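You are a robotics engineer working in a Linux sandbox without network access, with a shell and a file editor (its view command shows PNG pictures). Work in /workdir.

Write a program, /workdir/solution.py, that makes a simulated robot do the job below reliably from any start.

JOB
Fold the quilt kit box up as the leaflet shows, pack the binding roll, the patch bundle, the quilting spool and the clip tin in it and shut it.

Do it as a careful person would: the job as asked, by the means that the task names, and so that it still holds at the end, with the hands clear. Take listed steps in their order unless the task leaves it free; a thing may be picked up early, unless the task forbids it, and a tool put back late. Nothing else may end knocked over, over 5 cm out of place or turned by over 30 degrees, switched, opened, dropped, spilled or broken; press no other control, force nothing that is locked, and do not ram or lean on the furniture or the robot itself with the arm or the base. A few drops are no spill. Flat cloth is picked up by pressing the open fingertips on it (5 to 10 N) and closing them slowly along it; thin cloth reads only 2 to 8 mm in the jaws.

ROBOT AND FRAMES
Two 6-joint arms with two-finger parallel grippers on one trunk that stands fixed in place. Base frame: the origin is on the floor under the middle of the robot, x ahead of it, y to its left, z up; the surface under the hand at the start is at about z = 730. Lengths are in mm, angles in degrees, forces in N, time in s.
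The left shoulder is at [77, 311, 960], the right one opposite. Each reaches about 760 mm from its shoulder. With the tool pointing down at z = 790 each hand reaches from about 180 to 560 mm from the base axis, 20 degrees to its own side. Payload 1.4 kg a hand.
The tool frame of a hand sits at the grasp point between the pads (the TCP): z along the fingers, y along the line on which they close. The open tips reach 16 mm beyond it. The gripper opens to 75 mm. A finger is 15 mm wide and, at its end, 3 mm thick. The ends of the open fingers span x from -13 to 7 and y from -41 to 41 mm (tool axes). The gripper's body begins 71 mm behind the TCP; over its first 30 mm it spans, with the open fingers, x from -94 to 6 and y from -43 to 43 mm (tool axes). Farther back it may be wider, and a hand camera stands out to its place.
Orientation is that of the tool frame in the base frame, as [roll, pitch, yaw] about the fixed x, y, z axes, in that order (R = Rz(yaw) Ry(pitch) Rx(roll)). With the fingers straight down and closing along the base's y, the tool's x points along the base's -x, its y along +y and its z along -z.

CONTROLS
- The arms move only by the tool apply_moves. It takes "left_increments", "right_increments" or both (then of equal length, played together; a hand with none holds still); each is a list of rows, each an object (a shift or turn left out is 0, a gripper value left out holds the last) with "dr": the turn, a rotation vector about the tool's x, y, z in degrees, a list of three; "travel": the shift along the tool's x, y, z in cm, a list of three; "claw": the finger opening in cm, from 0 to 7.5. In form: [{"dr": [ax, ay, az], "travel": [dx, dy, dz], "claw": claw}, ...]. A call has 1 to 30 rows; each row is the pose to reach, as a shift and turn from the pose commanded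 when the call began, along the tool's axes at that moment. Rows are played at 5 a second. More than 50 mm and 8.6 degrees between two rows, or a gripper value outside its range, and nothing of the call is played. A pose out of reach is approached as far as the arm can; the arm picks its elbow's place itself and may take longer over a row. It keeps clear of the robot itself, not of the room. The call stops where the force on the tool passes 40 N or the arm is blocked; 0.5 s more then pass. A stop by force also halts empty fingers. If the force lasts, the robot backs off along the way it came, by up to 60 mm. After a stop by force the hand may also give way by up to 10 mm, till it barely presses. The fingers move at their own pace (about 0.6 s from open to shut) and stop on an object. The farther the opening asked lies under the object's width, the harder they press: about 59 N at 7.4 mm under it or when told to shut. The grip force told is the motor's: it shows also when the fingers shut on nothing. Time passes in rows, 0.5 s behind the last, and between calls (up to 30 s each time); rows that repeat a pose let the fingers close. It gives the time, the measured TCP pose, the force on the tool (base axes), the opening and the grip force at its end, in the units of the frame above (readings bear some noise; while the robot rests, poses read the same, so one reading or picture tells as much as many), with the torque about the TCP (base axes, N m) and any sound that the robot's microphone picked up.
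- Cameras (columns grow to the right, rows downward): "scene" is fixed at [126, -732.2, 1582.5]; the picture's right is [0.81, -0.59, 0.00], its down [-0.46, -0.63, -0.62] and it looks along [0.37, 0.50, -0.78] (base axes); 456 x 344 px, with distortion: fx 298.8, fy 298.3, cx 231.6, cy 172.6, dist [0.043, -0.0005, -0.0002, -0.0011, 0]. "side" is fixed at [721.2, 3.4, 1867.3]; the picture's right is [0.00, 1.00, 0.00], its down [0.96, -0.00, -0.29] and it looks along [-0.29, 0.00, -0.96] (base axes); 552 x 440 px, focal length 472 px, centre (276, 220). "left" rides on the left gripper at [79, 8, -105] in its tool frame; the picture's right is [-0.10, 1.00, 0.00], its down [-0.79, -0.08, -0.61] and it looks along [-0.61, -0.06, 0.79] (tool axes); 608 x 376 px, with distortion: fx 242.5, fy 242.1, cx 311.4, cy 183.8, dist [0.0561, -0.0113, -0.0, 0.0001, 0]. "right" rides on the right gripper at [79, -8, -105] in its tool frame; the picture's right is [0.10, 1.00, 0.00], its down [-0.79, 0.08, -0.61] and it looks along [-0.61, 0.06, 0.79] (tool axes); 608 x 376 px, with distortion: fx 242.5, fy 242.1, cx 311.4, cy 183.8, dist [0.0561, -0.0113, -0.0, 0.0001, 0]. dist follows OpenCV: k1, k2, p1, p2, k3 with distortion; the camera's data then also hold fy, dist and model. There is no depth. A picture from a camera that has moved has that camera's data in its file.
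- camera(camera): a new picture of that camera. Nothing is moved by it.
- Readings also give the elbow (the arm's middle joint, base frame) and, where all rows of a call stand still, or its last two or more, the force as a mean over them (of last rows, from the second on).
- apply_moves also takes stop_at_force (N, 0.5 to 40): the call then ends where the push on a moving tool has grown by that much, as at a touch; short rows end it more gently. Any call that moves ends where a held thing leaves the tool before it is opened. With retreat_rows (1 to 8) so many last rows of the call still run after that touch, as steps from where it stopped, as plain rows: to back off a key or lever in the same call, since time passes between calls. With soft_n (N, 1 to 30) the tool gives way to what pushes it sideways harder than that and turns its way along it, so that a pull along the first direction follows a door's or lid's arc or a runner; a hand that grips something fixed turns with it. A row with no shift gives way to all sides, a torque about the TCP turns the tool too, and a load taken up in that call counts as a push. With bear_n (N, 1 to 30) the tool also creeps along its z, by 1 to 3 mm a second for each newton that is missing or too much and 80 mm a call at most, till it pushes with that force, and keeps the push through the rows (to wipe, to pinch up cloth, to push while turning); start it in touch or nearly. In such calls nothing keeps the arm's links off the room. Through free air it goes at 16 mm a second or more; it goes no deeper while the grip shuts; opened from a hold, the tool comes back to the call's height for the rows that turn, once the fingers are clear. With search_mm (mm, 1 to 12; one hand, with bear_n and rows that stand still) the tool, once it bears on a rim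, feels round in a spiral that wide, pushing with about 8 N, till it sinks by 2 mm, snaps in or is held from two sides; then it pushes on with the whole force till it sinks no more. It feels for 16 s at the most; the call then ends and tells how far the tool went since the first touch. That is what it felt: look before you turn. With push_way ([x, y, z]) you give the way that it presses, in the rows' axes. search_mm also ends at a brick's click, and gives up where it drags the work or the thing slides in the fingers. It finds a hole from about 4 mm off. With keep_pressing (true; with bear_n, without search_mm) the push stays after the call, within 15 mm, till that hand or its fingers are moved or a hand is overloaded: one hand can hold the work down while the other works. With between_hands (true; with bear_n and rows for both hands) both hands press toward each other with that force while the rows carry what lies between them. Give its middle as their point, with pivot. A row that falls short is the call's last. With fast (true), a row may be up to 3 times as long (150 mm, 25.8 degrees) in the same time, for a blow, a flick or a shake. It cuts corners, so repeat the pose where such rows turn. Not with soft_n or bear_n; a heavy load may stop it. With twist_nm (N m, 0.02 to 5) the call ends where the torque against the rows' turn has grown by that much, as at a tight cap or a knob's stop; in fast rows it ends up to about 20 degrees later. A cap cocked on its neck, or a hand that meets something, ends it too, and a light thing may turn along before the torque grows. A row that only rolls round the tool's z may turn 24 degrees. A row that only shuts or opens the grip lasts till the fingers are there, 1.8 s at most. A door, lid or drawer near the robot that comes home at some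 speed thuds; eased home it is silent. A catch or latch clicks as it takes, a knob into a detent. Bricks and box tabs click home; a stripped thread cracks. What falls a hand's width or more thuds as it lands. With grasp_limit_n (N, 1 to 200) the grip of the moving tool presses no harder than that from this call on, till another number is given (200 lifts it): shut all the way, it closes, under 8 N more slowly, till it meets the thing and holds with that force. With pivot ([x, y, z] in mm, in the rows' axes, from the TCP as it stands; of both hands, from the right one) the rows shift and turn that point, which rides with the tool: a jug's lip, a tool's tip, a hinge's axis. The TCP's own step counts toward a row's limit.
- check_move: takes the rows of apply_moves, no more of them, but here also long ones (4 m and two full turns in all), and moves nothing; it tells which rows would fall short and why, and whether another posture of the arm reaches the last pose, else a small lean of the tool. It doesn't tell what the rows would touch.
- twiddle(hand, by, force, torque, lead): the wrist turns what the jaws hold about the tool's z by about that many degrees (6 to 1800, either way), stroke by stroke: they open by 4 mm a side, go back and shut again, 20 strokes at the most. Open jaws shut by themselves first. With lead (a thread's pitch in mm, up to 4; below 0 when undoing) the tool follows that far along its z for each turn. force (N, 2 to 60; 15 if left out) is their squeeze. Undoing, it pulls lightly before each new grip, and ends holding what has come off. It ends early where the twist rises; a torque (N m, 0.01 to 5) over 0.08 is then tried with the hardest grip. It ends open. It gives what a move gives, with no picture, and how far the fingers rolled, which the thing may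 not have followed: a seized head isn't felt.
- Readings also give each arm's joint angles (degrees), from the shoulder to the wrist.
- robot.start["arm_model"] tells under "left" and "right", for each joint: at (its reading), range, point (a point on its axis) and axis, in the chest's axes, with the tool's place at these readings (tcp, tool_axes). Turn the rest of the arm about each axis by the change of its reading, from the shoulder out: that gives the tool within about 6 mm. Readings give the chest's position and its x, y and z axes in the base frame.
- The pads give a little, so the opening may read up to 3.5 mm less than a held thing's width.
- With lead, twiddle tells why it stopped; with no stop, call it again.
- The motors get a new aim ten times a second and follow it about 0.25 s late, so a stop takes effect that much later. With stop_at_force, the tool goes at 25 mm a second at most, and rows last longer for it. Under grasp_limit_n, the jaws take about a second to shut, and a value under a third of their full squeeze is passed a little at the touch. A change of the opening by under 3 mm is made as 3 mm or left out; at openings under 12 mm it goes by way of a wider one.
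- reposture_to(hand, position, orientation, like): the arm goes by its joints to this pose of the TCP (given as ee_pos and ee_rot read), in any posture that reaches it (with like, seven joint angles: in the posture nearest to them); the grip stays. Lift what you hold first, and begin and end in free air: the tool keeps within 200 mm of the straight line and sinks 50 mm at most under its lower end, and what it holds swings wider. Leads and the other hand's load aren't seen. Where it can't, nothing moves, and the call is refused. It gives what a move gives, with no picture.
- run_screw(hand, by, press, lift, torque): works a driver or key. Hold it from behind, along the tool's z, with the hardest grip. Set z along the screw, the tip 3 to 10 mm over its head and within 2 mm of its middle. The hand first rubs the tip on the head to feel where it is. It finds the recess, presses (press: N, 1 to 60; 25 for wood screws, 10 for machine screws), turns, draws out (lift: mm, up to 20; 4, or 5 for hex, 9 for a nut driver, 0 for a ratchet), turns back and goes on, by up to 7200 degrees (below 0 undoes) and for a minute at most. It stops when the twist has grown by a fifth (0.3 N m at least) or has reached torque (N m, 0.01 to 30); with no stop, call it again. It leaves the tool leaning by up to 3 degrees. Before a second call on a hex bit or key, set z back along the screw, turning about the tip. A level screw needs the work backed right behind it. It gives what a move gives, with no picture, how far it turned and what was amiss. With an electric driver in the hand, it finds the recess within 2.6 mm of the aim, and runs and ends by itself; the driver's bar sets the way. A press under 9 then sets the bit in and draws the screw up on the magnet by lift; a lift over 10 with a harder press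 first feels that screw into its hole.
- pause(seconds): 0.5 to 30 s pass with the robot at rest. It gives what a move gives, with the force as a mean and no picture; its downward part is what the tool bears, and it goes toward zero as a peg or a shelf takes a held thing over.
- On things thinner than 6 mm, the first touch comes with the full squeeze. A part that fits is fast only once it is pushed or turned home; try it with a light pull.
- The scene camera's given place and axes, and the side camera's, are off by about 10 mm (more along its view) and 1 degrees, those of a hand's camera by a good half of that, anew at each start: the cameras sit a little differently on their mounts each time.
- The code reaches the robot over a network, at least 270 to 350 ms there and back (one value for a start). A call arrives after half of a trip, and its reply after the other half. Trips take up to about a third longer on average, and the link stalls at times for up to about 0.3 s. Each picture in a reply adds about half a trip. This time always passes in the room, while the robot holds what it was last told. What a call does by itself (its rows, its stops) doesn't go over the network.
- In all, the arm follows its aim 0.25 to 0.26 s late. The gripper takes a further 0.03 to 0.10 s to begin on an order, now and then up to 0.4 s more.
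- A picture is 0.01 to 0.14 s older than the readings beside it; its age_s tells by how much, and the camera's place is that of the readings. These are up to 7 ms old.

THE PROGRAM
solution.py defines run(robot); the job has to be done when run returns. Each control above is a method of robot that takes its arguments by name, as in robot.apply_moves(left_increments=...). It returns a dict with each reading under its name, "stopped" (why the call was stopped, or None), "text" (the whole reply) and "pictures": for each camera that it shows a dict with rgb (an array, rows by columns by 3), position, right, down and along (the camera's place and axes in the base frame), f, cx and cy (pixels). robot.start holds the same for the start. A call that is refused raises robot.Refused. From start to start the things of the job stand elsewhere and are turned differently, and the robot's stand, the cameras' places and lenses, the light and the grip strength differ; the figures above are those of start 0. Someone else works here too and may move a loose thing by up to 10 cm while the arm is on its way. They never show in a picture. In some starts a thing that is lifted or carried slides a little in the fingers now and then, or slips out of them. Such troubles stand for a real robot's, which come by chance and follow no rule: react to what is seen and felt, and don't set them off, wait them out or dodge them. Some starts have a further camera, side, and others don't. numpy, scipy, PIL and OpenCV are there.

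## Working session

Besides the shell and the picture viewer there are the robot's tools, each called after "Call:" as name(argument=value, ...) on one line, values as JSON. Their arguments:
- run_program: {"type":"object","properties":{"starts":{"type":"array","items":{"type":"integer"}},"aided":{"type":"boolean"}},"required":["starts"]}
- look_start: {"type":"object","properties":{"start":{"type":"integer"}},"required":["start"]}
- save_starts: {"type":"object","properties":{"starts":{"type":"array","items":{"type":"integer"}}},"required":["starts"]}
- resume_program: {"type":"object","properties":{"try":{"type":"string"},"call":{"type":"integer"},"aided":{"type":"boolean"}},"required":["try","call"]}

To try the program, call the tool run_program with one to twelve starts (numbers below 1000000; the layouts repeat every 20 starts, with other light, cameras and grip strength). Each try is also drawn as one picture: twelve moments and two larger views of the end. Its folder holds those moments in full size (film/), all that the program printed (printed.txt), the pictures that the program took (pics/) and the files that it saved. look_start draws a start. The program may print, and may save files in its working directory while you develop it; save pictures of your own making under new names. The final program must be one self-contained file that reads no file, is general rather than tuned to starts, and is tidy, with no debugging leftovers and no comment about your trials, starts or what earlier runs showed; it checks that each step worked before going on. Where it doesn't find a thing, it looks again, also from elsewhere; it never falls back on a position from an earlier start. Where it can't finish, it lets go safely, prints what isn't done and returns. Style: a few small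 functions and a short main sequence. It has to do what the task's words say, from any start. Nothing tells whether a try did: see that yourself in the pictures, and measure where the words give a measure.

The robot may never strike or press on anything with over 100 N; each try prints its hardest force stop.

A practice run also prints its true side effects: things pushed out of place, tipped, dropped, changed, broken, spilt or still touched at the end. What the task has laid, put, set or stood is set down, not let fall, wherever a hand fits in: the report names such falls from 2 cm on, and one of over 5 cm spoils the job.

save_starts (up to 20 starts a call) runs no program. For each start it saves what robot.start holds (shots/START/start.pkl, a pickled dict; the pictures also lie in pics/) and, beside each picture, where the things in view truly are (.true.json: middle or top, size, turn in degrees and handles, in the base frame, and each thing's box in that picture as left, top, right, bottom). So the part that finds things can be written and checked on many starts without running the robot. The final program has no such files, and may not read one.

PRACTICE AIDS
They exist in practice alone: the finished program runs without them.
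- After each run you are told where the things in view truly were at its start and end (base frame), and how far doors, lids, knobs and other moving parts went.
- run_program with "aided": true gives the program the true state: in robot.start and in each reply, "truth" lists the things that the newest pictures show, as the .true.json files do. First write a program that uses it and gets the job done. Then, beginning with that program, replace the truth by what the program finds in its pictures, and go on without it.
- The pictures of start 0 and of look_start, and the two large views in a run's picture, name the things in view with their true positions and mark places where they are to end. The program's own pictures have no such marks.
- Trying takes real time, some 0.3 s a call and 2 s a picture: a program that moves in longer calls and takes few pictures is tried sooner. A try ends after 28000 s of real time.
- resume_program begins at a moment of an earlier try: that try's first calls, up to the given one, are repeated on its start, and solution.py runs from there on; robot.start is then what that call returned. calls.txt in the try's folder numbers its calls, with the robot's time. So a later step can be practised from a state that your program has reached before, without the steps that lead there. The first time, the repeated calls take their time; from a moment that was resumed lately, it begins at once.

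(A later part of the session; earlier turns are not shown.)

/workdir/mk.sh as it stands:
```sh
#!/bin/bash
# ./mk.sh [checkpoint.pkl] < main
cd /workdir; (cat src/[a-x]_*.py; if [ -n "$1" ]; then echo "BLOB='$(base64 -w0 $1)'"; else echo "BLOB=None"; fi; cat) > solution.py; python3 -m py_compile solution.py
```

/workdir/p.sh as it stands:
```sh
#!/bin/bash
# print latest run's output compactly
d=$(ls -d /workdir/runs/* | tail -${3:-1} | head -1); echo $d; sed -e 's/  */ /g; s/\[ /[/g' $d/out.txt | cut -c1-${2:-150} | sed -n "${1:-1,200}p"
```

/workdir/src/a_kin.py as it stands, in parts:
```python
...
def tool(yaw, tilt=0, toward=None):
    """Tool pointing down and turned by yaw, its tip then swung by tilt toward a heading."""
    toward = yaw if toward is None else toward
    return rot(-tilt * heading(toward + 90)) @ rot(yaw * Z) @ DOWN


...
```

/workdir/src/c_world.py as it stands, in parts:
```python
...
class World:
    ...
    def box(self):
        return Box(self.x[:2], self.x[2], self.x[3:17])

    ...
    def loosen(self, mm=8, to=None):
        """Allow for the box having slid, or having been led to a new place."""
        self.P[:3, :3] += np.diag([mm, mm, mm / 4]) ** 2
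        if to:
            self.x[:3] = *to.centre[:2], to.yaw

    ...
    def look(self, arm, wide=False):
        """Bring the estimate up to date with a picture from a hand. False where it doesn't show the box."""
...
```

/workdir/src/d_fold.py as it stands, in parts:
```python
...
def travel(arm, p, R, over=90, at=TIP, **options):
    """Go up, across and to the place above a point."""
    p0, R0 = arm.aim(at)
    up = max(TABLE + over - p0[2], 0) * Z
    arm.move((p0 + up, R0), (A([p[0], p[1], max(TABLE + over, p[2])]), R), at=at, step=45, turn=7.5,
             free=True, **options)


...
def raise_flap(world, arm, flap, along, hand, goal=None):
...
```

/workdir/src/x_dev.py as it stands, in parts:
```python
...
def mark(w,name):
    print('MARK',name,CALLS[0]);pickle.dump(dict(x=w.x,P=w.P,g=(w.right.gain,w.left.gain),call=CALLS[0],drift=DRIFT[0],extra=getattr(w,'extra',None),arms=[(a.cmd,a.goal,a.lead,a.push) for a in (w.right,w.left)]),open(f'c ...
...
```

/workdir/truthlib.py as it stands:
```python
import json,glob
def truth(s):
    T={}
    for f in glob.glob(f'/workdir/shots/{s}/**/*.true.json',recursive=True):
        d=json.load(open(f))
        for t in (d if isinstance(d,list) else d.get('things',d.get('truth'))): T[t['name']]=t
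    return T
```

```bash
cd /workdir && cat src/c_box.py src/c_eye.py src/c_world.py
```

```text
# The blank lying flat, y toward its front wall: each panel's parent, a point of its crease, its outward way.
CARD = 3.0
CREASES = {'front': ('base', 84.2 * Y, Y), 'top': ('front', 134.2 * Y, Y), 'inner': ('top', 140.9 * Y, Y),
           'back': ('base', -84.2 * Y, -Y), 'lid': ('back', -134.3 * Y, -Y), 'tuck': ('lid', -294 * Y, -Y)}
SHAPES = {'base': [(93.5, -84.2), (93.5, 84.2)], 'front': [(94, 84.2), (94, 134.2)],
          'top': [(91.3, 134.2), (91.3, 140.9)], 'inner': [(90.9, 140.9), (87.7, 187.8)],
          'back': [(93.5, -134.3), (93.5, -84.2)], 'lid': [(88.9, -294), (88.9, -134.3)],
          'tuck': [(73.2, -337.7), (85.2, -294)]}
SHAPES = {name: A(half + [(-x, y) for x, y in half[::-1]]) for name, half in SHAPES.items()}
for mark, sign in (('-', -1), ('+', 1)):
    CREASES['side' + mark] = ('base', 93.5 * sign * X, sign * X)
    CREASES['front ear' + mark] = ('side' + mark, A([118 * sign, 80.8, 0]), Y)
    CREASES['back ear' + mark] = ('side' + mark, A([118 * sign, -80.8, 0]), -Y)
    CREASES['wing' + mark] = ('lid', A([88.9 * sign, -230, 0]), sign * X)
    for name, shape in {'side': [(93.5, -80.8), (144, -80.8), (144, 80.8), (93.5, 80.8)],
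                        'front ear': [(96.7, 80.8), (142.5, 80.8), (142, 120), (131.7, 139.5), (96.7, 139.5)],
                        'back ear': [(96.7, -140.3), (132.3, -140.3), (142, -120.8), (142.5, -80.8), (96.7, -80.8)],
                        'wing': [(88.9, -288.7), (131.5, -272.5), (131.5, -187.7), (115, -159.7), (103, -148),
                                 (88.9, -142)]}.items():
        SHAPES[name + mark] = A(shape)[::sign] * [sign, 1]


def rim(shape, gap=7):
    """Points along a panel's outline, each with the outline's direction."""
    points = []
    for a, b in zip(shape, np.roll(shape, -1, 0)):
        n = int(norm(b - a) / gap)
        points += [[*(a + (b - a) * (i + 0.5) / n), 0, *((b - a) / norm(b - a)), 0] for i in range(n)]
    return A(points)


RIMS = {name: rim(shape) for name, shape in SHAPES.items()}
RIMS['inner'][:, 1] += 3.5 * (RIMS['inner'][:, 1] > 187) * (abs(abs(RIMS['inner'][:, 0]) - 51.5) < 16.5)


class Box:
    """Place of the box and the angles of its creases."""

    def __init__(self, centre, yaw, angles=np.zeros(len(CREASES))):
        self.centre, self.yaw, self.angle = A([centre[0], centre[1], TABLE]), yaw, dict(zip(CREASES, angles))

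    def way(self, v):
        return rot(self.yaw * Z) @ v

    def __call__(self, x, y, z):
        return self.centre + self.way([x, y, z])

    def frames(self, **angles):
        """For each panel, the rotation and shift that take the flat blank's middle plane into the room."""
        frames = {'base': (rot(self.yaw * Z), self.centre + CARD / 2 * Z)}
        for name, (parent, point, out) in CREASES.items():
            (R, p), fold = frames[parent], rot(A([out[1], -out[0], 0]) * angles.get(name, self.angle[name]))
            frames[name] = R @ fold, p + R @ (point - fold @ point)
        return frames

    def rims(self, eye):
        """The outlines of the faces turned toward an eye, and steps along them that keep the card on the left."""
        points, steps = [], []
        for name, (R, p) in self.frames().items():
            face = np.sign((eye - p) @ R[:, 2])
            points.append(p + (RIMS[name][:, :3] + face * CARD / 2 * Z) @ R.T)
            steps.append(face * RIMS[name][:, 3:] @ R.T)
        return np.vstack(points), np.vstack(steps)

    def covers(self, eye, points):
        """Which lines of sight from an eye through these points meet a panel."""
        met = np.zeros(len(points), bool)
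        for name, (R, p) in self.frames().items():
            e, rays, shape = (eye - p) @ R, (points - eye) @ R, SHAPES[name]
            k = (np.sign(e[2]) * CARD / 2 - e[2]) / (rays[:, 2] + 1e-9)
            d, edge = (e + k[:, None] * rays)[:, None, :2] - shape, np.roll(shape, -1, 0) - shape
            met |= (edge[:, 0] * d[..., 1] > edge[:, 1] * d[..., 0]).all(1) & (k > 0)
        return met


class Picture:
    """A hand camera's picture without distortion, and how that camera is said to sit on its tool."""

    def __init__(self, data, p, R):
        self.focal, self.middle = A([data['f'], data.get('fy', data['f'])]), A([data['cx'], data['cy']]) - 0.5
        K = np.c_[np.diag([*self.focal, 1])[:, :2], [*self.middle, 1]]
        self.rgb = cv2.undistort(np.asarray(data['rgb'], np.uint8), K, A(data.get('dist', [0.0] * 5))).astype('f4')
        self.axes = Rotation.from_matrix(R.T @ np.c_[data['right'], data['down'], data['along']]).as_matrix()
        self.lens = (A(data['position']) - p) @ R

    def pixels(self, points, eye, axes):
        v = (points - eye) @ axes
        return v[..., :2] / np.maximum(v[..., 2:], 1) * self.focal + self.middle

    def colours(self, pixels):
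        return cv2.remap(self.rgb, pixels.astype('f4'), None, cv2.INTER_LINEAR)

    def kinds(self, pixels):
        """1 where pixels show card, -1 where they show the table."""
        r, g, b = np.moveaxis(self.colours(pixels), -1, 0)
        return 1 * ((abs(g - r) < 0.14 * r) & (b > 0.7 * r) & (r > 80)) - ((g > 1.2 * r) & (g > 1.04 * b) & (g > 25))

    def edges(self, pixels, normals, reach):
        """How far along its normal from each pixel the card ends, and whether it does within reach."""
        s = np.arange(-reach - 4, reach + 4.1, 0.5)
        line = self.colours(pixels[:, None] + normals[:, None] * s[:, None])
        red, inner, outer, s = line[..., 0], line[:, :-16], line[:, 16:], s[8:-8]
        drop = red[:, 6:-10] - red[:, 10:-6]
        fits = (abs(inner[..., 1] / (inner[..., 0] + 1) - 1) < 0.14) & (inner[..., 2] > 0.7 * inner[..., 0])
        fits &= (drop > 0.2 * inner[..., 0]) & (inner[..., 0] > 60) & (outer[..., 1] > 0)
        if reach > 3:
            fits &= (outer[..., 1] * inner[..., 0] > 1.2 * outer[..., 0] * inner[..., 1])
        score = drop * fits * (1 - 0.4 * abs(s) / reach)
        best, rows = score.argmax(1), np.arange(len(pixels))
        near = np.clip(best[:, None] + np.arange(-3, 4), 0, len(s) - 1)
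        weight = drop[rows[:, None], near].clip(0.01) ** 2
        return (weight * s[near]).sum(1) / weight.sum(1), (score[rows, best] > 0) & (abs(s[best]) < reach)

    def outline(self, box, eye, axes, gap):
        """The box's rim points with no card just beyond them: their numbers, pixels and outward normals."""
        points, steps = box.rims(eye)
        pixels = self.pixels(points, eye, axes)
        along = self.pixels(points + steps, eye, axes) - pixels
        normals = along[:, ::-1] * [-1, 1] / (norm(along)[:, None] + 1e-9)
        free = ((points - eye) @ axes[:, 2] > 40) & (abs(pixels - self.middle) < self.middle).all(1)
        free &= ~box.covers(eye, points + normals @ axes[:, :2].T * gap)
        return np.flatnonzero(free), pixels[free], normals[free]

    def agreement(self, box, eye, axes):
        """How many outline points the picture bears out, and how many it denies."""
        _, pixels, normals = self.outline(box, eye, axes, 8)
        if not len(pixels):
            return 0, 0
        inside, outside = self.kinds(pixels[:, None] + normals[:, None] * A([[-3], [3]])).T
        return ((inside > 0) & (outside < 0)).sum(), (inside < 0).sum()

    def search(self, box, eye, axes, turns):
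        """The place and turn, out of all on the table, at which the box's outline covers most card."""
        corner, cell = box.centre[:2] - 520, 4
        grid = np.dstack([*np.mgrid[:260, :260] * cell + corner[:, None, None], np.full((260, 260), TABLE + CARD)])
        seen = self.kinds(self.pixels(grid, eye, axes)).astype('f4')
        best = -np.inf, None
        for turn in turns:
            shape = np.zeros((200, 200), 'u1')
            for name, (R, p) in Box(box.centre, box.yaw + turn, list(box.angle.values())).frames().items():
                points = p + np.c_[SHAPES[name], SHAPES[name][:, 0] * 0] @ R.T
                points += (points - eye) * (points[:, 2:] - TABLE - CARD) / (eye[2] - points[:, 2:])
                cv2.fillPoly(shape, [np.round((points - box.centre)[:, 1::-1] / cell + 100).astype('i4')], 1)
            wide = cv2.dilate(shape, np.ones((9, 9), 'u1'))
            band = wide - cv2.erode(shape, np.ones((9, 9), 'u1'))
            score = cv2.matchTemplate(np.pad(seen, 25), (2.0 * shape - 1).astype('f4') * band, cv2.TM_CCORR)
            at = A(np.unravel_index(score.argmax(), score.shape))
            best = max(best, (score.max(), [*(corner + (at + 75) * cell), box.yaw + turn]))
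        return best[1]

    def fingertip(self, pixel):
        """The end of the dark finger that points up near a pixel, where it shows against the card."""
        u, v = np.round(pixel).astype(int)
        red = self.rgb[v - 45:v + 45, u - 40:u + 41, 0]
        finger = np.percentile(red[-8:], 10)
        count, labels, stats, _ = cv2.connectedComponentsWithStats((red < 1.45 * finger + 8).astype('u1'), connectivity=4)
        label = np.bincount(labels[-1], minlength=count + 1)[1:].argmax() + 1
        top = stats[min(label, count - 1), cv2.CC_STAT_TOP]
        columns = np.flatnonzero(labels[top] == label)
        if not (6 < top < 75 and 0 < len(columns) < 7 and 8 < columns.mean() < 72):
            return None
        left = int(columns.mean()) - 7
        patch = red[top - 5:top + 6, left:left + 16]
        ground = np.median(patch[:3])
        if patch[:3].min() < max(0.85 * ground, 2.2 * finger) or patch[:, [0, -1]].min() < 0.75 * ground:
            return None
        dark = ((ground - patch) / (ground - finger)).clip(0, 1)
        dark[dark < 0.15] = 0
        middle = dark[4:9].sum(0) @ np.arange(16) / dark[4:9].sum()
        height = dark[:, int(middle):int(middle) + 2].max(1).sum()
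        return A([u - 40 + left + middle, v - 45 + top + 5.5 - height])

    def fingertips(self, opening):
        """The ends of the wide open fingers in the tool's frame, each with its pixel."""
        ends = [A([5.6, way * 39.6, 16]) for way in (-1, 1) if opening > 74.4]
        pairs = [(end, self.fingertip(self.pixels(end, self.lens, self.axes))) for end in ends]
        return [pair for pair in pairs if pair[1] is not None]


ARM_DOUBT = A([0.6, 0.8, 0.6, 2.2, 1.5, 2.5, 8, 4, 4, 0.2, 0.5, 5, 4, 7, 0.4, 0.4, 0.4])
SHAKE = A([0.7, 0.7, 0.7, 0.12, 0.12, 0.12])
PARTS = {'right': slice(17, 34), 'left': slice(34, 51)}


class World:
    """One running estimate of the box's place, its creases' angles and the errors of both arms and their cameras."""

    def __init__(self, robot):
        self.robot, self.right, self.left = robot, Arm(robot, 'right'), Arm(robot, 'left')
        self.x = np.r_[420.0, -190, -12, np.zeros(48)]
        self.P = np.diag(np.r_[100, 100, 30, np.full(14, 0.1), ARM_DOUBT, ARM_DOUBT] ** 2)

    @property
    def box(self):
        return Box(self.x[:2], self.x[2], self.x[3:17])

    def expect(self, crease, angle, doubt=10):
        i = 3 + list(CREASES).index(crease)
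        self.x[i], self.P[i], self.P[:, i] = angle, 0, 0
        self.P[i, i] = doubt ** 2

    def loosen(self, mm=8, to=None):
        """Allow for the box having slid, or having been led to a new place."""
        self.P[:3, :3] += np.diag([mm, mm, mm / 4]) ** 2
        if to:
            self.x[:3] = *to.centre[:2], to.yaw

    def camera(self, arm, picture, x):
        error = x[PARTS[arm.side]]
        eye, R = arm.pose(picture.lens + error[11:14], error)
        shake = x[51:] if len(x) > 51 else np.zeros(6)
        return eye + shake[:3], rot(shake[3:]) @ R @ rot(error[14:]) @ picture.axes

    def fit(self, arm, picture, start, P, reaches):
        """The estimate that best joins what was known with the edges and fingertips in a picture."""
        prior, tips = np.r_[start, np.zeros(6)], picture.fingertips(arm.opening)
        x, known = prior, np.linalg.inv(block_diag(P, np.diag(SHAKE ** 2)))
        for reach in reaches:
            eye, axes = self.camera(arm, picture, x)
            index, pixels, normals = picture.outline(Box(x[:2], x[2], x[3:17]), eye, axes, 8 if reach > 3 else 1.5)
            if len(index) < 20:
                return None
            shift, found = picture.edges(pixels, normals, reach)
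            index, edges, normals = index[found], (pixels + shift[:, None] * normals)[found], normals[found]

            def misses(x):
                mount = x[PARTS[arm.side]][11:]
                points = Box(x[:2], x[2], x[3:17]).rims(eye)[0][index]
                off = picture.pixels(points, *self.camera(arm, picture, x)) - edges
                ends = [picture.pixels(p, picture.lens + mount[:3], rot(mount[3:]) @ picture.axes) - uv for p, uv in tips]
                return np.concatenate([(off * normals).sum(1), *ends])

            miss, J, scale = misses(x), np.zeros((len(edges) + 2 * len(tips), 57)), max(reach / 4, 0.8)
            for i in np.r_[:17, PARTS[arm.side], 51:57]:
                J[:, i] = (misses(x + 0.01 * np.eye(57)[i]) - miss) / 0.01
            step, weight = np.zeros(57), np.full(len(miss), 0.3 / scale ** 2)
            for _ in range(6):
                information = known + J.T * weight @ J
                step = np.linalg.solve(information, known @ (prior - x) - J.T * weight @ miss)
                weight = 1 / (scale ** 2 + (miss + J @ step) ** 2)
            x = x + step
        borne, denied = picture.agreement(Box(x[:2], x[2], x[3:17]), *self.camera(arm, picture, x))
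        return x[:51], np.linalg.inv(information)[:51, :51], borne, denied

    def look(self, arm, wide=False):
        """Bring the estimate up to date with a picture from a hand. False where it doesn't show the box."""
        picture = arm.picture()
        for anew in (False, True)[wide:]:
            x, P = self.x.copy(), self.P.copy()
            if anew:
                x[:3] = picture.search(self.box, *self.camera(arm, picture, x), range(-48, 49, 4))
                P[:3, :3] += np.diag([40, 40, 10]) ** 2
            result = self.fit(arm, picture, x, P, (36, 20, 10, 5, 3, 3))
            seen(self, arm, picture, result)
            if result and result[2] >= 30 and result[3] < 0.2 * result[2]:
                self.x, self.P = result[:2]
                self.right.error, self.left.error = self.x[PARTS['right']], self.x[PARTS['left']]
                return True
        return False
```

```bash
cd /workdir && cat src/d_fold.py src/e_walls.py src/x_dev.py
```

```text
WIDTH = {'side': 50.5, 'wing': 42.6, 'tuck': 43.7, 'inner': 46.9}


class Failed(Exception):
    """A step that could not be done."""


class Crease:
    """Tool poses about a crease that lies on the table: one finger inside it, the other beyond its flap."""

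    def __init__(self, box, flap, along, hand):
        _, point, out = CREASES[flap]
        self.out, self.hand = box.way(out), hand
        self.axis = np.cross(self.out, Z)
        self.point = box(*point) + CARD * Z + along * self.axis
        self.width = WIDTH[flap.strip('+-')]

    def axes(self, roll):
        y = self.hand * self.out
        return rot(self.axis * roll) @ np.c_[np.cross(Z, y), y, -Z]

    def inner_tip(self, opening):
        return TIP - self.hand * opening / 2 * Y

    def outer_tip(self, opening):
        return TIP + self.hand * opening / 2 * Y

    def spot(self, angle, r):
        """A point on the flap's outer face when it stands at an angle."""
        return self.point - CARD / 2 * Z + rot(self.axis * angle) @ (r * self.out - CARD / 2 * Z)

    def most_roll(self, arm, p, at, most):
        return next((roll for roll in range(most, 10, -2) if arm.solve(p, self.axes(roll), at)[1] > 3), 10)


def travel(arm, p, R, over=90, at=TIP, **options):
    """Go up, across and to the place above a point."""
    p0, R0 = arm.aim(at)
    up = max(TABLE + over - p0[2], 0) * Z
    arm.move((p0 + up, R0), (A([p[0], p[1], max(TABLE + over, p[2])]), R), at=at, step=45, turn=7.5,
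             free=True, **options)


def park(arm):
    travel(arm, A([260, -430 * SIGN[arm.side], 930]), tool(0), 170)


def survey(world, arm, views, wide=False):
    """Look at the box from several sides, which also shows how the arm and its camera are off."""
    good = 0
    for place, R in views:
        p = world.box(*place)
        p[0] = np.clip(p[0], 290, 440)
        travel(arm, p, R, 110, claw=75)
        good += world.look(arm, wide and not good)
    if good < 2:
        raise Failed('the box is not to be seen')


def aim_at(world, arm, flap, along, hand):
    """Hover over a crease with open fingers, and look till the box is found where the hand expects it."""
    for _ in range(4):
        c = Crease(world.box, flap, along, hand)
        travel(arm, c.point, c.axes(-3), 70, c.inner_tip(c.width + 11), claw=c.width + 11, grasp_limit_n=200)
        world.loosen()
        if not world.look(arm):
            find_again(world, arm)
        elif norm(Crease(world.box, flap, along, hand).point - c.point) < 20:
            return Crease(world.box, flap, along, hand)
    raise Failed('the box does not stay in sight')


def find_again(world, arm):
    for place in ((-110, 0, 200), (-60, -90 * SIGN[arm.side], 200)):
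        travel(arm, world.box(*place), tool(0), claw=75)
        if world.look(arm, True):
            return
    raise Failed('the box is not to be seen')


def pinch(arm, c, force):
    """Press one fingertip on a flap's root and close the other on its edge."""
    wide, root = c.width + 11, c.point - 4 * c.out
    arm.move((root + 8 * Z, c.axes(-3)), at=c.inner_tip(wide), step=20, free=True)
    arm.settle()
    arm.move((root, c.axes(-3)), (root, c.axes(-3), -18 * Z), at=c.inner_tip(wide), step=3)
    arm.move((root, c.axes(-3), -18 * Z - 2 * c.out), at=c.inner_tip(c.width), claw=c.width - 24, hold=6,
             grasp_limit_n=force)
    state(arm, 'pinch', c.inner_tip(arm.opening))


def tip_up(arm, c, most):
    """Roll the hand about the pinched flap's root, and let the flap go."""
    wide, root, push = c.width + 11, c.point - 4 * c.out, arm.push
    for roll in np.linspace(0, c.most_roll(arm, root, c.inner_tip(arm.opening), most), 4)[1:]:
        if arm.squeeze < 2 or not arm.move((root, c.axes(roll), push), at=c.inner_tip(arm.opening), turn=3, hold=0):
            break
    state(arm, f'roll {roll:.0f}', c.inner_tip(arm.opening))
    arm.move((root, arm.aim()[1], push / 3, wide), (root + 10 * Z, c.axes(0), 0, wide), at=c.inner_tip, hold=0,
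             grasp_limit_n=200)


def clamp(arm, c, angle):
    """Shut on a half raised flap, rising so that its edge stays put on the pad."""
    deep, root = c.width * sin(angle) - 5, c.point - 2 * c.out + 4 * Z
    wide = c.width * cos(angle) + 10
    arm.move((root + 8 * Z, c.axes(0), 0, wide), at=c.inner_tip, step=20, free=True)
    arm.settle()
    arm.move((root, c.axes(0), 0, wide), (root, c.axes(0), 0, wide - 8),
             *[(root + (c.width * sin(a) - deep - 4) * Z, c.axes(0), -1 * Z, deep * cos(a) / sin(a))
               for a in np.linspace(angle + 6, 90, 8)], at=c.inner_tip, hold=4, grasp_limit_n=60)
    state(arm, f'clamp {angle:.0f}')
    return 1 < arm.opening < 6


def overbend(arm, c):
    """Bend a flap held by its faces so far that it springs back to about upright."""
    hinge = c.point - CARD / 2 * Z
    depth = (arm.pose()[0] - hinge)[2]
    at = TIP + depth * Z
    arm.move((hinge + Z, c.axes(0)), at=at, step=15, turn=3)
    state(arm, 'dragged', at)
    roll = c.most_roll(arm, hinge, at, 54)
    arm.move((hinge, c.axes(15), -3 * Z), (hinge, c.axes(roll), -4 * Z), at=at, turn=4)
    state(arm, f'bend {roll}', at)
    p, R = arm.aim(c.outer_tip(3))
    low = A([p[0], p[1], TABLE + 13])
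    arm.move((p, R, -7 * Z, 6), (low, R, -15 * Z, 12), at=c.outer_tip, step=4, hold=2)
    state(arm, 'push', c.outer_tip(arm.opening))
    arm.move((p, R, -3 * Z, 16), (c.spot(100, depth), c.axes(10), -1 * Z, 16),
             (c.spot(80, depth), c.axes(0), 0, 26), (c.spot(80, depth) + 45 * Z, c.axes(0), 0, 26), at=c.outer_tip, hold=0)
    state(arm, 'done')


def lift_flap(world, arm, flap, along, hand, goal):
    """Tip a flap up stroke by stroke till it rests at an angle. Leaves the hand above it."""
    for _ in range(8):
        c = aim_at(world, arm, flap, along, hand)
        angle = world.box.angle[flap]
        if angle > goal:
            return c
        pinch(arm, c, 14 if angle > 5 else 10)
        tip_up(arm, c, 48 if angle > 5 else 28)
        world.expect(flap, angle + 12)
    raise Failed(f'the {flap} does not come up')


def raise_flap(world, arm, flap, along, hand, goal=None):
    for _ in range(3):
        c = lift_flap(world, arm, flap, along, hand, 35)
        if clamp(arm, c, world.box.angle[flap]):
            world.loosen(to=goal)
            overbend(arm, Crease(world.box, flap, along, hand))
            world.expect(flap, 80)
            return
    raise Failed(f'the {flap} could not be gripped')


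def score(world, arm, flap, along, hand):
    """Press one fingertip down well inside a raised flap and close the other over it, so that it is creased flat."""
    c = Crease(world.box, flap, along, hand)
    root = c.point - (c.width + 3.5) * c.out
    travel(arm, root, c.axes(3), 80, c.inner_tip(75), claw=75, grasp_limit_n=200)
    world.loosen()
    world.look(arm)
    c = Crease(world.box, flap, along, hand)
    root = c.point - (c.width + 3.5) * c.out
    arm.move((root + 8 * Z, c.axes(3)), at=c.inner_tip(75), step=20, free=True)
    arm.settle()
    arm.move((root, c.axes(3)), (root, c.axes(3), -20 * Z), at=c.inner_tip(75), step=4)
    state(arm, 'root', c.inner_tip(75))
    for roll, opening in ((6, 58), (25, 63), (40, 65), (48, 56), (50, 44), (50, 34), (48, 24), (46, 16)):
        arm.move((root, c.axes(roll), -22 * Z, opening), at=c.inner_tip, turn=4)
        state(arm, f'score {roll} {opening}', c.inner_tip(arm.opening))
    arm.move((root, c.axes(46), -18 * Z, 58), (root, c.axes(40), -12 * Z, 75), (root + 5 * Z, c.axes(35), 0, 75), (root + 60 * Z, c.axes(25), 0, 75), at=c.inner_tip)
    state(arm, 'scored')


def slant(arm, points, toward, least, yaw=None):
    """Tool axes with the tip swung toward a heading, by as little as it takes to reach all the points."""
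    yaw = toward - 90 * SIGN[arm.side] if yaw is None else yaw
    tilt = next((t for t in range(least, 50, 3) if min(arm.solve(p, tool(yaw, t, toward))[1] for p in points) > 12), 50)
    print('slant', tilt)
    return tool(yaw, tilt, toward)


def hold(arm, p, R, force=16):
    """Press on the card with the shut fingers."""
    travel(arm, p, R, claw=0, grasp_limit_n=30)
    arm.move((p + 7 * Z, R), step=25, free=True)
    arm.settle(2)
    arm.move((p, R), (p, R, -force * Z), step=4)
    state(arm, 'hold')


def let_go(arm, up=90):
    p, R = arm.aim()
    arm.move((p, R), (p + up * Z, R), hold=0)


def fold_ear(world, arm, ear, most, toward, least, yaw=None):
    """Sweep an ear round with the shut fingers, rising so that it does not scrape on the floor of the box."""
    box, (side, point, out) = world.box, CREASES[ear]
    end, hand, middle = out[1], np.sign(point[0]), 97
    stops = [(box(hand * (middle + 42), end * 120, 16), 0), (box(hand * (middle + 15), end * 126, 16), 0)]
    for a in range(0, most + 1, 15):
        r = 46 - min(a, 120) / 25
        stops.append((box(hand * (middle - r * sin(a)), end * (82 + r * cos(a)), np.interp(a, [0, 60, 75, 120], [16, 25, 25, 15])),
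                      box.way([-hand * cos(a), -end * sin(a), 0]) * min(a / 60 + 0.3, 1.5)))
    R = slant(arm, [p for p, _ in stops], toward, least, yaw)
    travel(arm, stops[0][0], R, claw=0, grasp_limit_n=30)
    arm.move((stops[0][0], R), step=20, free=True)
    arm.settle(2)
    for i in range(1, len(stops), 2):
        arm.move(*[(p, R, push) for p, push in stops[i:i + 2]], hold=0)
        state(arm, ear)
    away = box(hand * 52, end * 118, 16)
    arm.move((box(hand * 56, end * 62, 15), R), (box(hand * 52, end * 90, 15), R), (away, R), (away + 65 * Z, R))
    state(arm, 'up')
    world.expect(ear, 0.58 * (most - 13))


def straddle(arm, box, hand):
    """Press one finger on the floor of the box, and hold a side upright with the other."""
    p, R = box(hand * 42, -45, CARD), rot(box.way(20 * X)) @ tool(box.yaw + 90)
    at = lambda opening: TIP + hand * opening / 2 * Y
    travel(arm, p, R, 80, at(75), claw=75, grasp_limit_n=200)
    arm.move((p + 7 * Z, R), at=at, step=25, free=True)
    arm.settle(2)
    arm.move((p, R), (p, R, -20 * Z), at=at, step=4)
    arm.move((p, R, -20 * Z, 56), at=at)
    state(arm, 'straddle', at(arm.opening))


def release(arm, hand):
    at = lambda opening: TIP + hand * opening / 2 * Y
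    p, R = arm.aim(at(arm.opening))
    arm.move((p, R, arm.push, 72), (p, R, 0, 72), (p + 75 * Z, R, 0, 72), at=at, hold=0)


def squeeze(arm, hand, opening):
    at = lambda opening: TIP + hand * opening / 2 * Y
    arm.move((*arm.aim(at(arm.opening)), arm.push, opening), at=at)


def lead(arm, box, x, R, path, at):
    """Push along a path across the front wall: rows of y, z, the change of the load, and the opening."""
    for y, z, more_y, more_z, opening in path:
        arm.bear(box(x, y, z), R, opening, at=at, more=box.way([0, more_y, more_z]), most=16, hold=0, step=12)
        print('  want', (y, z), 'push', arm.push, end=' ')
        state(arm, '', at(arm.opening))


def roll_front(world):
    """Push the front wall up and the inner wall over it."""
    arm, box, x = world.left, world.box, -60
    R, at = tool(10, 35, -75), lambda opening: TIP - 2 * Y
    edge = 141 + 47 * cos(box.angle['inner'])
    travel(arm, box(x, edge + 8, 8), R, claw=0, grasp_limit_n=60)
    arm.move((box(x, edge + 8, 8), R), at=at, step=20, free=True)
    arm.settle()
    state(arm, 'start', at(0))
    squeeze(world.right, 1, 74)
    lead(arm, box, x, R, [(edge - 9, 8, -1, 0.5, 0), (166, 17, -1.5, 0.5, 0), (160, 27, -0.5, 0, 0), (149, 42, 0, -0.5, 0),
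                          (131, 58, 0, -0.5, 0), (110, 70, 1, -1.2, 0)], at)
    squeeze(world.right, 1, 55)
    lead(arm, box, x, tool(45, 35, -75), [(86, 74, 0.3, -1.3, 0), (68, 69, 0, -1.5, 0), (62, 62, 0.5, -2.5, 0), (60, 53, 1.5, -2, 0), (61, 46, 1.5, -1, 0), (63, 41, 1, 0, 0)], at)


def take_over(world):
    """Put the right hand's fingers astride the rolled wall, so that the left hand can leave it."""
    arm, box, x = world.right, world.box, 24
    R, at = rot(box.way(12 * Y)) @ tool(box.yaw, 16, box.yaw + 90), lambda opening: TIP + opening / 2 * Y
    release(arm, 1)
    travel(arm, box(x, 55, 90), R, at=at(47), claw=47, grasp_limit_n=200)
    arm.move((box(x, 93, 85), R), (box(x, 93, 70), R), at=at, free=True)
    arm.settle()
    state(arm, 'over', at(47))
    lead(arm, box, x, R, [(93, 54, 0, -2, 47), (92, 42, 0, -1, 44), (90, 37, 0, 0, 40)], at)
    p, Q = world.left.pose()
    world.left.move((p + 8 * Z, Q), (p + A([0, 10, 35]), Q), (p + A([0, 60, 65]), Q), (p + A([20, 170, 100]), Q))
    state(world.left, 'left up')


def pinch_wall(arm, R):
    """Pinch the inner wall at its foot and let go while bearing down, which draws its tabs into their slots."""
    p = arm.pose()[0]
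    p[2] = TABLE + 8
    arm.move((p, R, 0, 22), step=15)
    arm.move((p, R, 0, 3), hold=3)
    state(arm, 'pinched')
    p = arm.pose()[0]
    arm.move((p, R, -18 * Z))
    arm.move((p, R, -18 * Z, 16))
    state(arm, 'drawn')
    arm.move((p, R, 0, 22), (p + 70 * Z, R, 0, 22))
    return A([p[0], p[1], TABLE + 54])


def lock_front(world):
    """Close the rolled wall, and press it down till its tabs click."""
    arm, box = world.right, world.box
    R, at, clicks = tool(box.yaw), lambda opening: TIP + opening / 2 * Y, arm.clicks
    take_over(world)
    lead(arm, box, 24, R, [(86, 22, 0, 0, 33), (86, 18, 0, 0, 27), (86, 16, 0, 1, 20), (86, 15, 0, 1, 13)], at)
    arm.move((arm.pose(at(arm.opening))[0], R, 0, 3), at=at, hold=3)
    state(arm, 'shut')
    arm.move((arm.pose()[0], R, -4 * Z, 22))
    for _ in range(4):
        ridge = pinch_wall(arm, R)
        hold(arm, ridge - box.way([20, 2, 0]), tool(box.yaw + 75), 22)
        let_go(arm, 30)
        if arm.clicks > clicks:
            return
        travel(arm, ridge, R, claw=26, grasp_limit_n=200)
        arm.move((ridge - 20 * Z, R))
    raise Failed('the front wall does not lock')


import pickle,base64
np.set_printoptions(precision=1,suppress=True,linewidth=170)
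LOG=[];TRUTH={}
NAMES={'front wall':'front','wall top':'top','inner wall':'inner','back wall':'back','lid':'lid','lid flap':'tuck'}
for a_,b_ in (('right','-'),('left','+')): NAMES.update({a_+' side':'side'+b_,a_+' front ear':'front ear'+b_,a_+' back ear':'back ear'+b_,a_+' lid wing':'wing'+b_})
def take(o):
    for t in o.get('truth') or []: TRUTH[NAMES.get(t['name'][14:],t['name']) if t['name'].startswith('quilt kit box') else t['name']]=dict(t,time=o.get('clock',0))
def note(arm,cmd):
    o=arm.reply;take(o);LOG.append(dict(side=arm.side,cmd=cmd,goal=arm.goal,o={k:v for k,v in o.items() if k!='pictures'}))
    ex=[l[:150] for l in o['text'].split('\n') if not l.startswith(('clock','left_','right_','chest','left joints','right joints','stops so far'))]
    if ex: print('!',CALLS[0],arm.side,ex)
def true_box():
    t=TRUTH['quilt kit box'];b=Box(t['centre'],t['yaw']%360-180);ys=[b.yaw]
    for k in CREASES:
        if k in TRUTH:
            e=TRUTH[k];b.angle[k]=e['now']
            if e['time']==t['time'] and k in('side+','side-','front','back','top','inner','lid','tuck'): ys.append((atan(e['axis'][1],e['axis'][0])-b.yaw+45)%90-45+b.yaw)
    b.yaw=np.mean(ys);return b
SAID={}
def angles():
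    ch=[k for k in CREASES if k in TRUTH and abs(TRUTH[k]['now']-SAID.get(k,0))>1.5]
    for k in ch: SAID[k]=TRUTH[k]['now']
    return ' '.join(f"{k}={SAID[k]:.0f}" for k in ch)
W=[None];CALLS=[0];DRIFT=[None]
def drift():
    if 'quilt kit box' not in TRUTH: return ''
    b=true_box();return A([*(b.centre[:2]-W[0].x[:2]),b.yaw-W[0].x[2]])-(0 if DRIFT[0] is None else DRIFT[0])
def state(arm,msg='',at=TIP):
    b=W[0].box;Q=rot(-b.yaw*Z)
    print(CALLS[0],msg,arm.side[0],Q@(arm.pose(at)[0]-b.centre),'F',(Q@arm.reply[arm.side+'_force']).round(),'w',arm.opening,'g',round(arm.squeeze),angles(),'d',drift(),TRUTH.get('quilt kit box',{}).get('tilt') or '')
def overlay(w,arm,pic,x,name):
    im=cv2.resize(pic.rgb.clip(0,255).astype('u1')[...,::-1],None,fx=2,fy=2,interpolation=cv2.INTER_CUBIC);e,a=w.camera(arm,pic,x)
    for u,v in pic.outline(Box(x[:2],x[2],x[3:17]),e,a,1.5)[1]: cv2.circle(im,(int(2*u+1),int(2*v+1)),2,(0,0,255),-1)
    cv2.imwrite(name,im)
def seen(w,arm,pic,r):
    if r is None: print(CALLS[0],'look',arm.side[0],'none');overlay(w,arm,pic,w.x,f'v{CALLS[0]:03d}.jpg');return
    overlay(w,arm,pic,r[0],f'v{CALLS[0]:03d}.jpg')
    off=' '.join(f"{k}={a:.0f}({TRUTH[k]['now']:.0f})" for k,a in zip(CREASES,r[0][3:17]) if k in TRUTH and abs(a-TRUTH[k]['now'])>3)
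    old=w.x;w.x=r[0];d=drift();w.x=old
    print(CALLS[0],'look',arm.side[0],int(r[2]),int(r[3]),r[0][:3],'moved',r[0][:3]-old[:3],'d',d,off)
def zero():
    if 'quilt kit box' in TRUTH: DRIFT[0]=None;DRIFT[0]=drift()
def mark(w,name):
    print('MARK',name,CALLS[0]);pickle.dump(dict(x=w.x,P=w.P,g=(w.right.gain,w.left.gain),call=CALLS[0],drift=DRIFT[0],extra=getattr(w,'extra',None),arms=[(a.cmd,a.goal,a.lead,a.push) for a in (w.right,w.left)]),open(f'ck_{name}.pkl','wb'))
def load(w,blob):
    d=pickle.loads(base64.b64decode(blob));w.x,w.P=d['x'],d['P'];w.right.gain,w.left.gain=d['g'];CALLS[0]+=d['call'];DRIFT[0]=d['drift'];w.extra=d.get('extra')
    w.right.error,w.left.error=w.x[17:34],w.x[34:51]
    for a,v in zip((w.right,w.left),d.get('arms',[])): a.cmd,a.goal,a.lead,a.push=v
class Counting:
    def __init__(s,r): s.r=r;s.start=r.start;s.Refused=r.Refused
    def __getattr__(s,k):
        def f(**kw):
            CALLS[0]+=1;o=getattr(s.r,k)(**kw);take(o);return o
        return f
def run(robot):
    import sys
    out=sys.stdout;sys.stdout=open('out.txt','w');take(robot.start)
    try:
        keep=Arm.restart
        if BLOB and 'arms' in pickle.loads(base64.b64decode(BLOB)): Arm.restart=lambda s:None
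        W[0]=w=World(Counting(robot));Arm.restart=keep
        if BLOB: load(w,BLOB)
        main(w)
    finally: pickle.dump(LOG,open('log.pkl','wb'));sys.stdout.close();sys.stdout=out
```

```bash
cd /workdir && ls runs/067_start16 runs/068_start16 | head -80; ls shots/16 shots/16/* | head -30; sed -n '/^def main/,$p' solution.py; cat clear.py lay.py lg.py mont.py
```

```text
runs/067_start16:
calls.txt
ck_seated.pkl
ck_tray.pkl
film.png
log.pkl
out.txt
printed.txt
solution.py
v290.jpg

runs/068_start16:
calls.txt
ck_w1.pkl
film.png
log.pkl
out.txt
printed.txt
solution.py
v292.jpg
v303.jpg
v313.jpg
v324.jpg
v334.jpg
v345.jpg
v352.jpg
v361.jpg
v363.jpg
v365.jpg
v376.jpg
v388.jpg
v390.jpg
v392.jpg
v404.jpg
v406.jpg
v408.jpg
v410.jpg
v412.jpg
v414.jpg
v416.jpg
v418.jpg
shots/16/start.pkl

shots/16:
pics
start.pkl

shots/16/pics:
000_left.json
000_left.png
000_left.true.json
000_right.json
000_right.png
000_right.true.json
000_scene.json
000_scene.png
000_scene.true.json
000_side.json
000_side.png
000_side.true.json
def main(w):
    R,L=w.right,w.left
    zero()
    raise_flap(w,R,'wing-',0,-1);mark(w,'w1')
    raise_flap(w,R,'wing+',0,1);mark(w,'w2')
    raise_flap(w,R,'tuck',20,-1);mark(w,'tuck')
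    w.loosen();travel(R,w.box(-60,-200,190),tool(-20),claw=75);w.look(R);mark(w,'flaps')
    for k in('tuck','lid','wing+','wing-','back','quilt kit box'): print(TRUTH.get(k))
import glob
exec(''.join(open(f).read() for f in sorted(glob.glob('/workdir/src/[a-c]_*.py'))))
from scipy.spatial import cKDTree
def cub(x0,x1,y0,y1,z0,z1,s=5):
    g=np.stack(np.meshgrid(*[np.linspace(a,b,max(2,int((b-a)/s)+2)) for a,b in((x0,x1),(y0,y1),(z0,z1))],indexing='ij'),-1)
    m=np.ones(g.shape[:3],bool);m[1:-1,1:-1,1:-1]=False
    return g[m]
def hand(side,w):
    P=[cub(-94,6,-43,43,-101,-71),cub(-85,-3,-45,45,-170,-101),cub(58,102,-22-8*SIGN[side],22-8*SIGN[side],-132,-100),cub(0,70,-15,15,-140,-115)]
    for z in np.arange(16,-70,-4.):
        xb=np.interp(-z,[-16,0,21,36,50],[-5,-18,-40,-60,-92]);t=np.interp(-z,[-16,0,20,50,62],[2,6,12,22,22])
        for s in(1,-1): P.append(cub(xb,6,*sorted((s*w/2,s*(w/2+t))),z,z+.1))
    return np.vstack(P)
def put(side,w,p,R,at=TIP): return p+(hand(side,w)-at)@R.T
def gap(a,b):
    d,i=cKDTree(a).query(b);j=d.argmin();return round(d[j]),b[j].round().astype(int).tolist()
import pickle,numpy as np
from truthlib import truth
for s in range(20):
    T=truth(s);st=pickle.load(open(f'shots/{s}/start.pkl','rb'))
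    b=T['quilt kit box'];p=T.get('parts board',dict(yaw=0,size=[0,0],centre=[0,0]));a=np.radians(p['yaw']);sz=p['size']
    R=np.array([[np.cos(a),-np.sin(a)],[np.sin(a),np.cos(a)]])
    C=np.array([R@[i*sz[0]/2,j*sz[1]/2] for i in(-1,1) for j in(-1,1)])+p['centre'][:2]
    it=' '.join(f"{T[k]['centre'][0]:.0f},{T[k]['centre'][1]:.0f}" if k in T else '?' for k in('binding roll','patch bundle','quilting spool','clip tin'))
    lf=[k for k in T if 'eaf' in k or 'instr' in k]
    print(s,'box',b['centre'][:2],round(b['yaw']%360-180),'board',p['centre'][:2],round(p['yaw']),'low',round(C[:,1].min()),'|',it,'| R',np.round(st['right_ee_pos']).astype(int),'L',np.round(st['left_ee_pos']).astype(int),[(T[k]['centre'][:2],round(T[k]['yaw'])) for k in lf])
print([k for k in T if not k.startswith('quilt kit')],[T[k]['size'] for k in lf])
import pickle,sys,glob,numpy as np
np.set_printoptions(precision=1,suppress=True,linewidth=200)
d=sorted(glob.glob('runs/*'))[-int(sys.argv[1])];L=pickle.load(open(d+'/log.pkl','rb'));keys=sys.argv[2].split(',')
for i,e in enumerate(L):
    o=e['o'];t={x['name'][14:]:x for x in o.get('truth') or []}
    print(i,e['side'][0],round(o['clock'],1),'L',np.array(o['left_ee_pos']),np.array(o['left_force']).round(),'R',np.array(o['right_ee_pos']),np.array(o['right_force']).round(),o['right_opening'],[t[k]['now'] if k in t else None for k in keys],{k:v for k,v in o.items() if 'sound' in k or 'heard' in k})
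import cv2,sys,numpy as np
def mont(files,cols,scale=1,out='m.png'):
    ims=[cv2.imread(f) if isinstance(f,str) else f for f in files]
    ims=[cv2.resize(i,None,fx=scale,fy=scale,interpolation=cv2.INTER_CUBIC if scale>1 else cv2.INTER_AREA) for i in ims]
    h=max(i.shape[0] for i in ims);w=max(i.shape[1] for i in ims)
    rows=(len(ims)+cols-1)//cols
    M=np.zeros((rows*h,cols*w,3),np.uint8)
    for k,i in enumerate(ims): M[k//cols*h:k//cols*h+i.shape[0],k%cols*w:k%cols*w+i.shape[1]]=i
    cv2.imwrite(out,M)
if __name__=='__main__':
    mont(sys.argv[4:],int(sys.argv[2]),float(sys.argv[3]),sys.argv[1])
```

```bash
cd /workdir && ./p.sh 1,90 190
```

```text
/workdir/runs/068_start16
292 look r 54 0 [381.1 -224. 1.1] moved [1.1 -1.2 0.1] d [-1.1 1.2 -0.1] back ear-=61(71) back ear+=59(66)
298 pinch r [-86.9 -229.5 3.2] F [-6. -1. 19.] w 44.5 g 11 front=89 top=90 inner=89 side-=89 front ear-=90 back ear-=71 back ear+=66 d [-2.1 1.2 -0.1] 
300 roll 28 r [-91.7 -230.1 4. ] F [-1. 2. 15.] w 22.6 g 0 wing-=6 d [-2.1 1.2 -0.1] 
303 look r 55 0 [379.5 -224.5 0.9] moved [-1.6 -0.6 -0.3] d [-0.5 0.8 0.1] back ear-=61(71) back ear+=59(66)
307 pinch r [-86.9 -229. 3.2] F [-6. -1. 19.] w 44.1 g 12 d [-1.5 0.8 -0.4] 
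310 roll 28 r [-89.5 -228. 4.3] F [-7. 0. 17.] w 39.8 g 7 wing-=33 d [-0.5 0.8 0.1] 
313 look r 54 0 [379.3 -224.8 0.8] moved [-0.1 -0.3 -0. ] d [-0.4 2. 0.1] back ear-=61(71) back ear+=59(66)
318 pinch r [-87.9 -232.4 3. ] F [-7. -1. 18.] w 42.9 g 11 wing-=12 d [-1.4 1. -0.3] 
321 roll 48 r [-90.5 -230.6 5.5] F [-8. 2. 18.] w 37.4 g 10 wing-=65 d [-0.4 1. -0.3] 
324 look r 46 0 [379.7 -224. 0.4] moved [0.3 0.8 -0.4] d [-0.7 1.3 0. ] back ear-=61(71) back ear+=59(66)
328 pinch r [-89.4 -231.6 2.9] F [-5. 1. 17.] w 35.9 g 9 wing-=32 d [-1.7 1.3 -0.6] 
331 roll 48 r [-89.1 -230.1 10.5] F [-5. 1. 16.] w 24.2 g 7 wing-=97 d [-1.7 1.3 -0.6] 
334 look r 40 0 [379. -223.8 -0.2] moved [-0.7 0.2 -0.6] d [-1. 2.1 0. ] back ear-=61(71) back ear+=59(66)
339 clamp 52 r [-89.5 -229.9 15.3] F [-4. 1. -1.] w 2.3 g 40 wing-=89 d [-1. -0.9 0. ] 1
340 dragged r [-89.9 -231.6 1.5] F [4. -3. -1.] w 2.3 g 40 d [-1. -0.9 0. ] 1
341 bend 46 r [-82.5 -232.4 0.2] F [-8. 2. 8.] w 2.3 g 40 wing-=134 d [6. -1.9 0.7] 
342 push r [-81.8 -230.7 13.5] F [-7. 2. 14.] w 11.3 g 0 wing-=124 d [6. -1.9 0.7] 
343 done r [-75.3 -233.1 59.6] F [-0. 1. -2.] w 25.7 g 0 wing-=69 d [9. 1.1 1.2] 
MARK w1 343
345 look r 32 0 [388.8 -221.2 0.8] moved [9.8 2.6 1. ] d [-0.8 -1.5 0.2] back ear-=61(71) back ear+=59(66)
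348 pinch r [87. -233.9 2.8] F [9. -3. 14.] w 46.0 g 7 d [0.2 -1.5 0.2] 
349 roll 19 r [89.9 -234.3 3.2] F [3. -3. 14.] w 28.9 g 0 d [-0.8 -1.5 -0.3] 
352 look r 31 0 [387.7 -221.9 0.5] moved [-1.1 -0.7 -0.3] d [-0.7 -0.8 0. ] back ear-=61(71) back ear+=59(66)
356 pinch r [87.4 -231.2 2.7] F [9. -1. 14.] w 44.1 g 10 d [-0.7 -0.8 0. ] 
358 roll 28 r [90.4 -231.4 3.4] F [4. -0. 14.] w 18.3 g 0 wing+=4 d [-0.7 -1.8 -0.1] 
361 look r 25 0 [386.9 -222.8 0. ] moved [-0.8 -0.8 -0.4] d [-1. -1. -0.2] back ear-=61(71) back ear+=59(66)
361 look r 25 0 [386.9 -222.8 0. ] moved [-0.8 -0.9 -0.4] d [-1. -1. -0.2] back ear-=61(71) back ear+=59(66)
363 look r 124 0 [387. -223.2 0.1] moved [-0.7 -1.3 -0.4] d [-1. -0.5 -0.2] back ear-=61(71) back ear+=59(66)
365 look r 32 0 [386.8 -224.1 -0.2] moved [-0.2 -0.9 -0.3] d [-0.9 0.4 0.1] back ear-=61(71) back ear+=59(66)
371 pinch r [88. -231.3 2.7] F [8. -3. 13.] w 44.5 g 11 side+=89 d [-0.9 0.4 0.1] 
373 roll 28 r [90.3 -231.2 3.6] F [3. -1. 11.] w 19.5 g 0 wing+=6 d [-0.9 0.4 0.1] 
376 look r 35 0 [385.9 -223.3 -0.5] moved [-1. 0.8 -0.3] d [-0.9 -1.5 -0. ] back ear-=61(71) back ear+=59(66)
382 pinch r [87.4 -233.2 2.7] F [7. -1. 14.] w 44.1 g 9 d [-0.9 -1.5 -0.1] 
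385 roll 48 r [88.2 -233.4 3.8] F [4. -0. 20.] w 38.2 g 15 wing+=54 d [-0.9 -1.5 -0.3] 
388 look r 18 0 [385. -223.1 -0.7] moved [-0.9 0.2 -0.2] d [-0. -1.7 0.1] back ear-=61(71) back ear+=59(66)
388 look r 18 0 [384.9 -223.1 -0.7] moved [-1. 0.2 -0.2] d [0. -1.6 0. ] back ear-=61(71) back ear+=59(66)
390 look r 128 1 [385.3 -223.4 -0.6] moved [-0.6 -0.1 -0.1] d [-0.3 -1.4 -0.1] back ear-=61(71) back ear+=59(66)
392 look r 30 0 [385.3 -224.6 -1. ] moved [0. -1.2 -0.4] d [-0.3 -0.2 0.2] back ear-=61(71) back ear+=59(66)
398 pinch r [91.2 -231.7 2.6] F [7. -2. 14.] w 36.3 g 13 wing+=25 d [-1.3 0.8 0.2] 
401 roll 48 r [88.3 -232.1 4. ] F [2. 1. 19.] w 33.9 g 10 wing+=78 d [-1.3 0.8 0.2] 
404 look r 22 0 [384.3 -223.4 -0.7] moved [-1. 1.1 0.3] d [0.6 -1.3 -0.1] back ear-=61(71) back ear+=59(66)
404 look r 22 0 [384.3 -223.4 -0.7] moved [-1. 1.1 0.3] d [0.7 -1.4 -0.1] back ear-=61(71) back ear+=59(66)
406 look r 129 0 [385.4 -223.6 -0.8] moved [0.1 0.9 0.2] d [-0.5 -1.2 0. ] back ear-=61(71) back ear+=59(66)
408 look r 21 0 [385.6 -225.3 -1.1] moved [0.2 -1.7 -0.3] d [-0.7 0.5 0.3] back ear-=61(71) back ear+=59(66)
408 look r 21 0 [385.6 -225.3 -1.1] moved [0.2 -1.7 -0.3] d [-0.7 0.5 0.3] back ear-=61(71) back ear+=59(66)
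410 look r 129 0 [385.7 -223.4 -0.7] moved [0.3 0.2 0.1] d [-0.8 -1.3 -0. ] back ear-=61(71) back ear+=59(66)
412 look r 20 0 [384.9 -225. -1. ] moved [-0.8 -1.6 -0.3] d [0. 0.3 0.2] back ear-=61(71) back ear+=59(66)
412 look r 20 0 [384.9 -225.1 -1. ] moved [-0.9 -1.7 -0.3] d [0.1 0.4 0.2] back ear-=61(71) back ear+=59(66)
414 look r 128 0 [385.1 -223.8 -0.7] moved [-0.6 -0.4 0. ] d [-0.2 -1. -0.1] back ear-=61(71) back ear+=59(66)
416 look r 20 0 [384.9 -225.1 -1. ] moved [-0.3 -1.3 -0.3] d [0.1 0.4 0.3] back ear-=61(71) back ear+=59(66)
416 look r 20 0 [384.8 -225.2 -1. ] moved [-0.3 -1.4 -0.3] d [0.1 0.4 0.3] back ear-=61(71) back ear+=59(66)
418 look r 122 0 [385.5 -223.5 -0.7] moved [0.4 0.3 -0. ] d [-0.5 -1.3 -0.1] back ear-=61(71) back ear+=59(66)
```

View /workdir/start0/pics/000_scene.png

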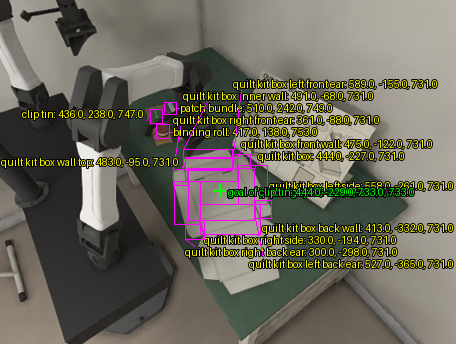

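```bash
cd /workdir && sed -i 's/if result and result\[2\] >= 30 and/if result and result[2] >= (30 if anew else 14) and/' src/c_world.py && sed -i 's/pinch(arm, c, 14 if angle > 5 else 10)/pinch(arm, c, 14 if angle > 3 else 11)/' src/d_fold.py && ./mk.sh runs/068_start16/ck_w1.pkl <<'EOF'
def main(w):
    R,L=w.right,w.left
    raise_flap(w,R,'wing+',0,1);mark(w,'w2')
    raise_flap(w,R,'tuck',20,-1);mark(w,'tuck')
    w.loosen();travel(R,w.box(-60,-200,190),tool(-20),claw=75);w.look(R);mark(w,'flaps')
    for k in('tuck','lid','wing+','wing-','back','quilt kit box'): print(TRUTH.get(k))
EOF
```

```text
(no output)
```

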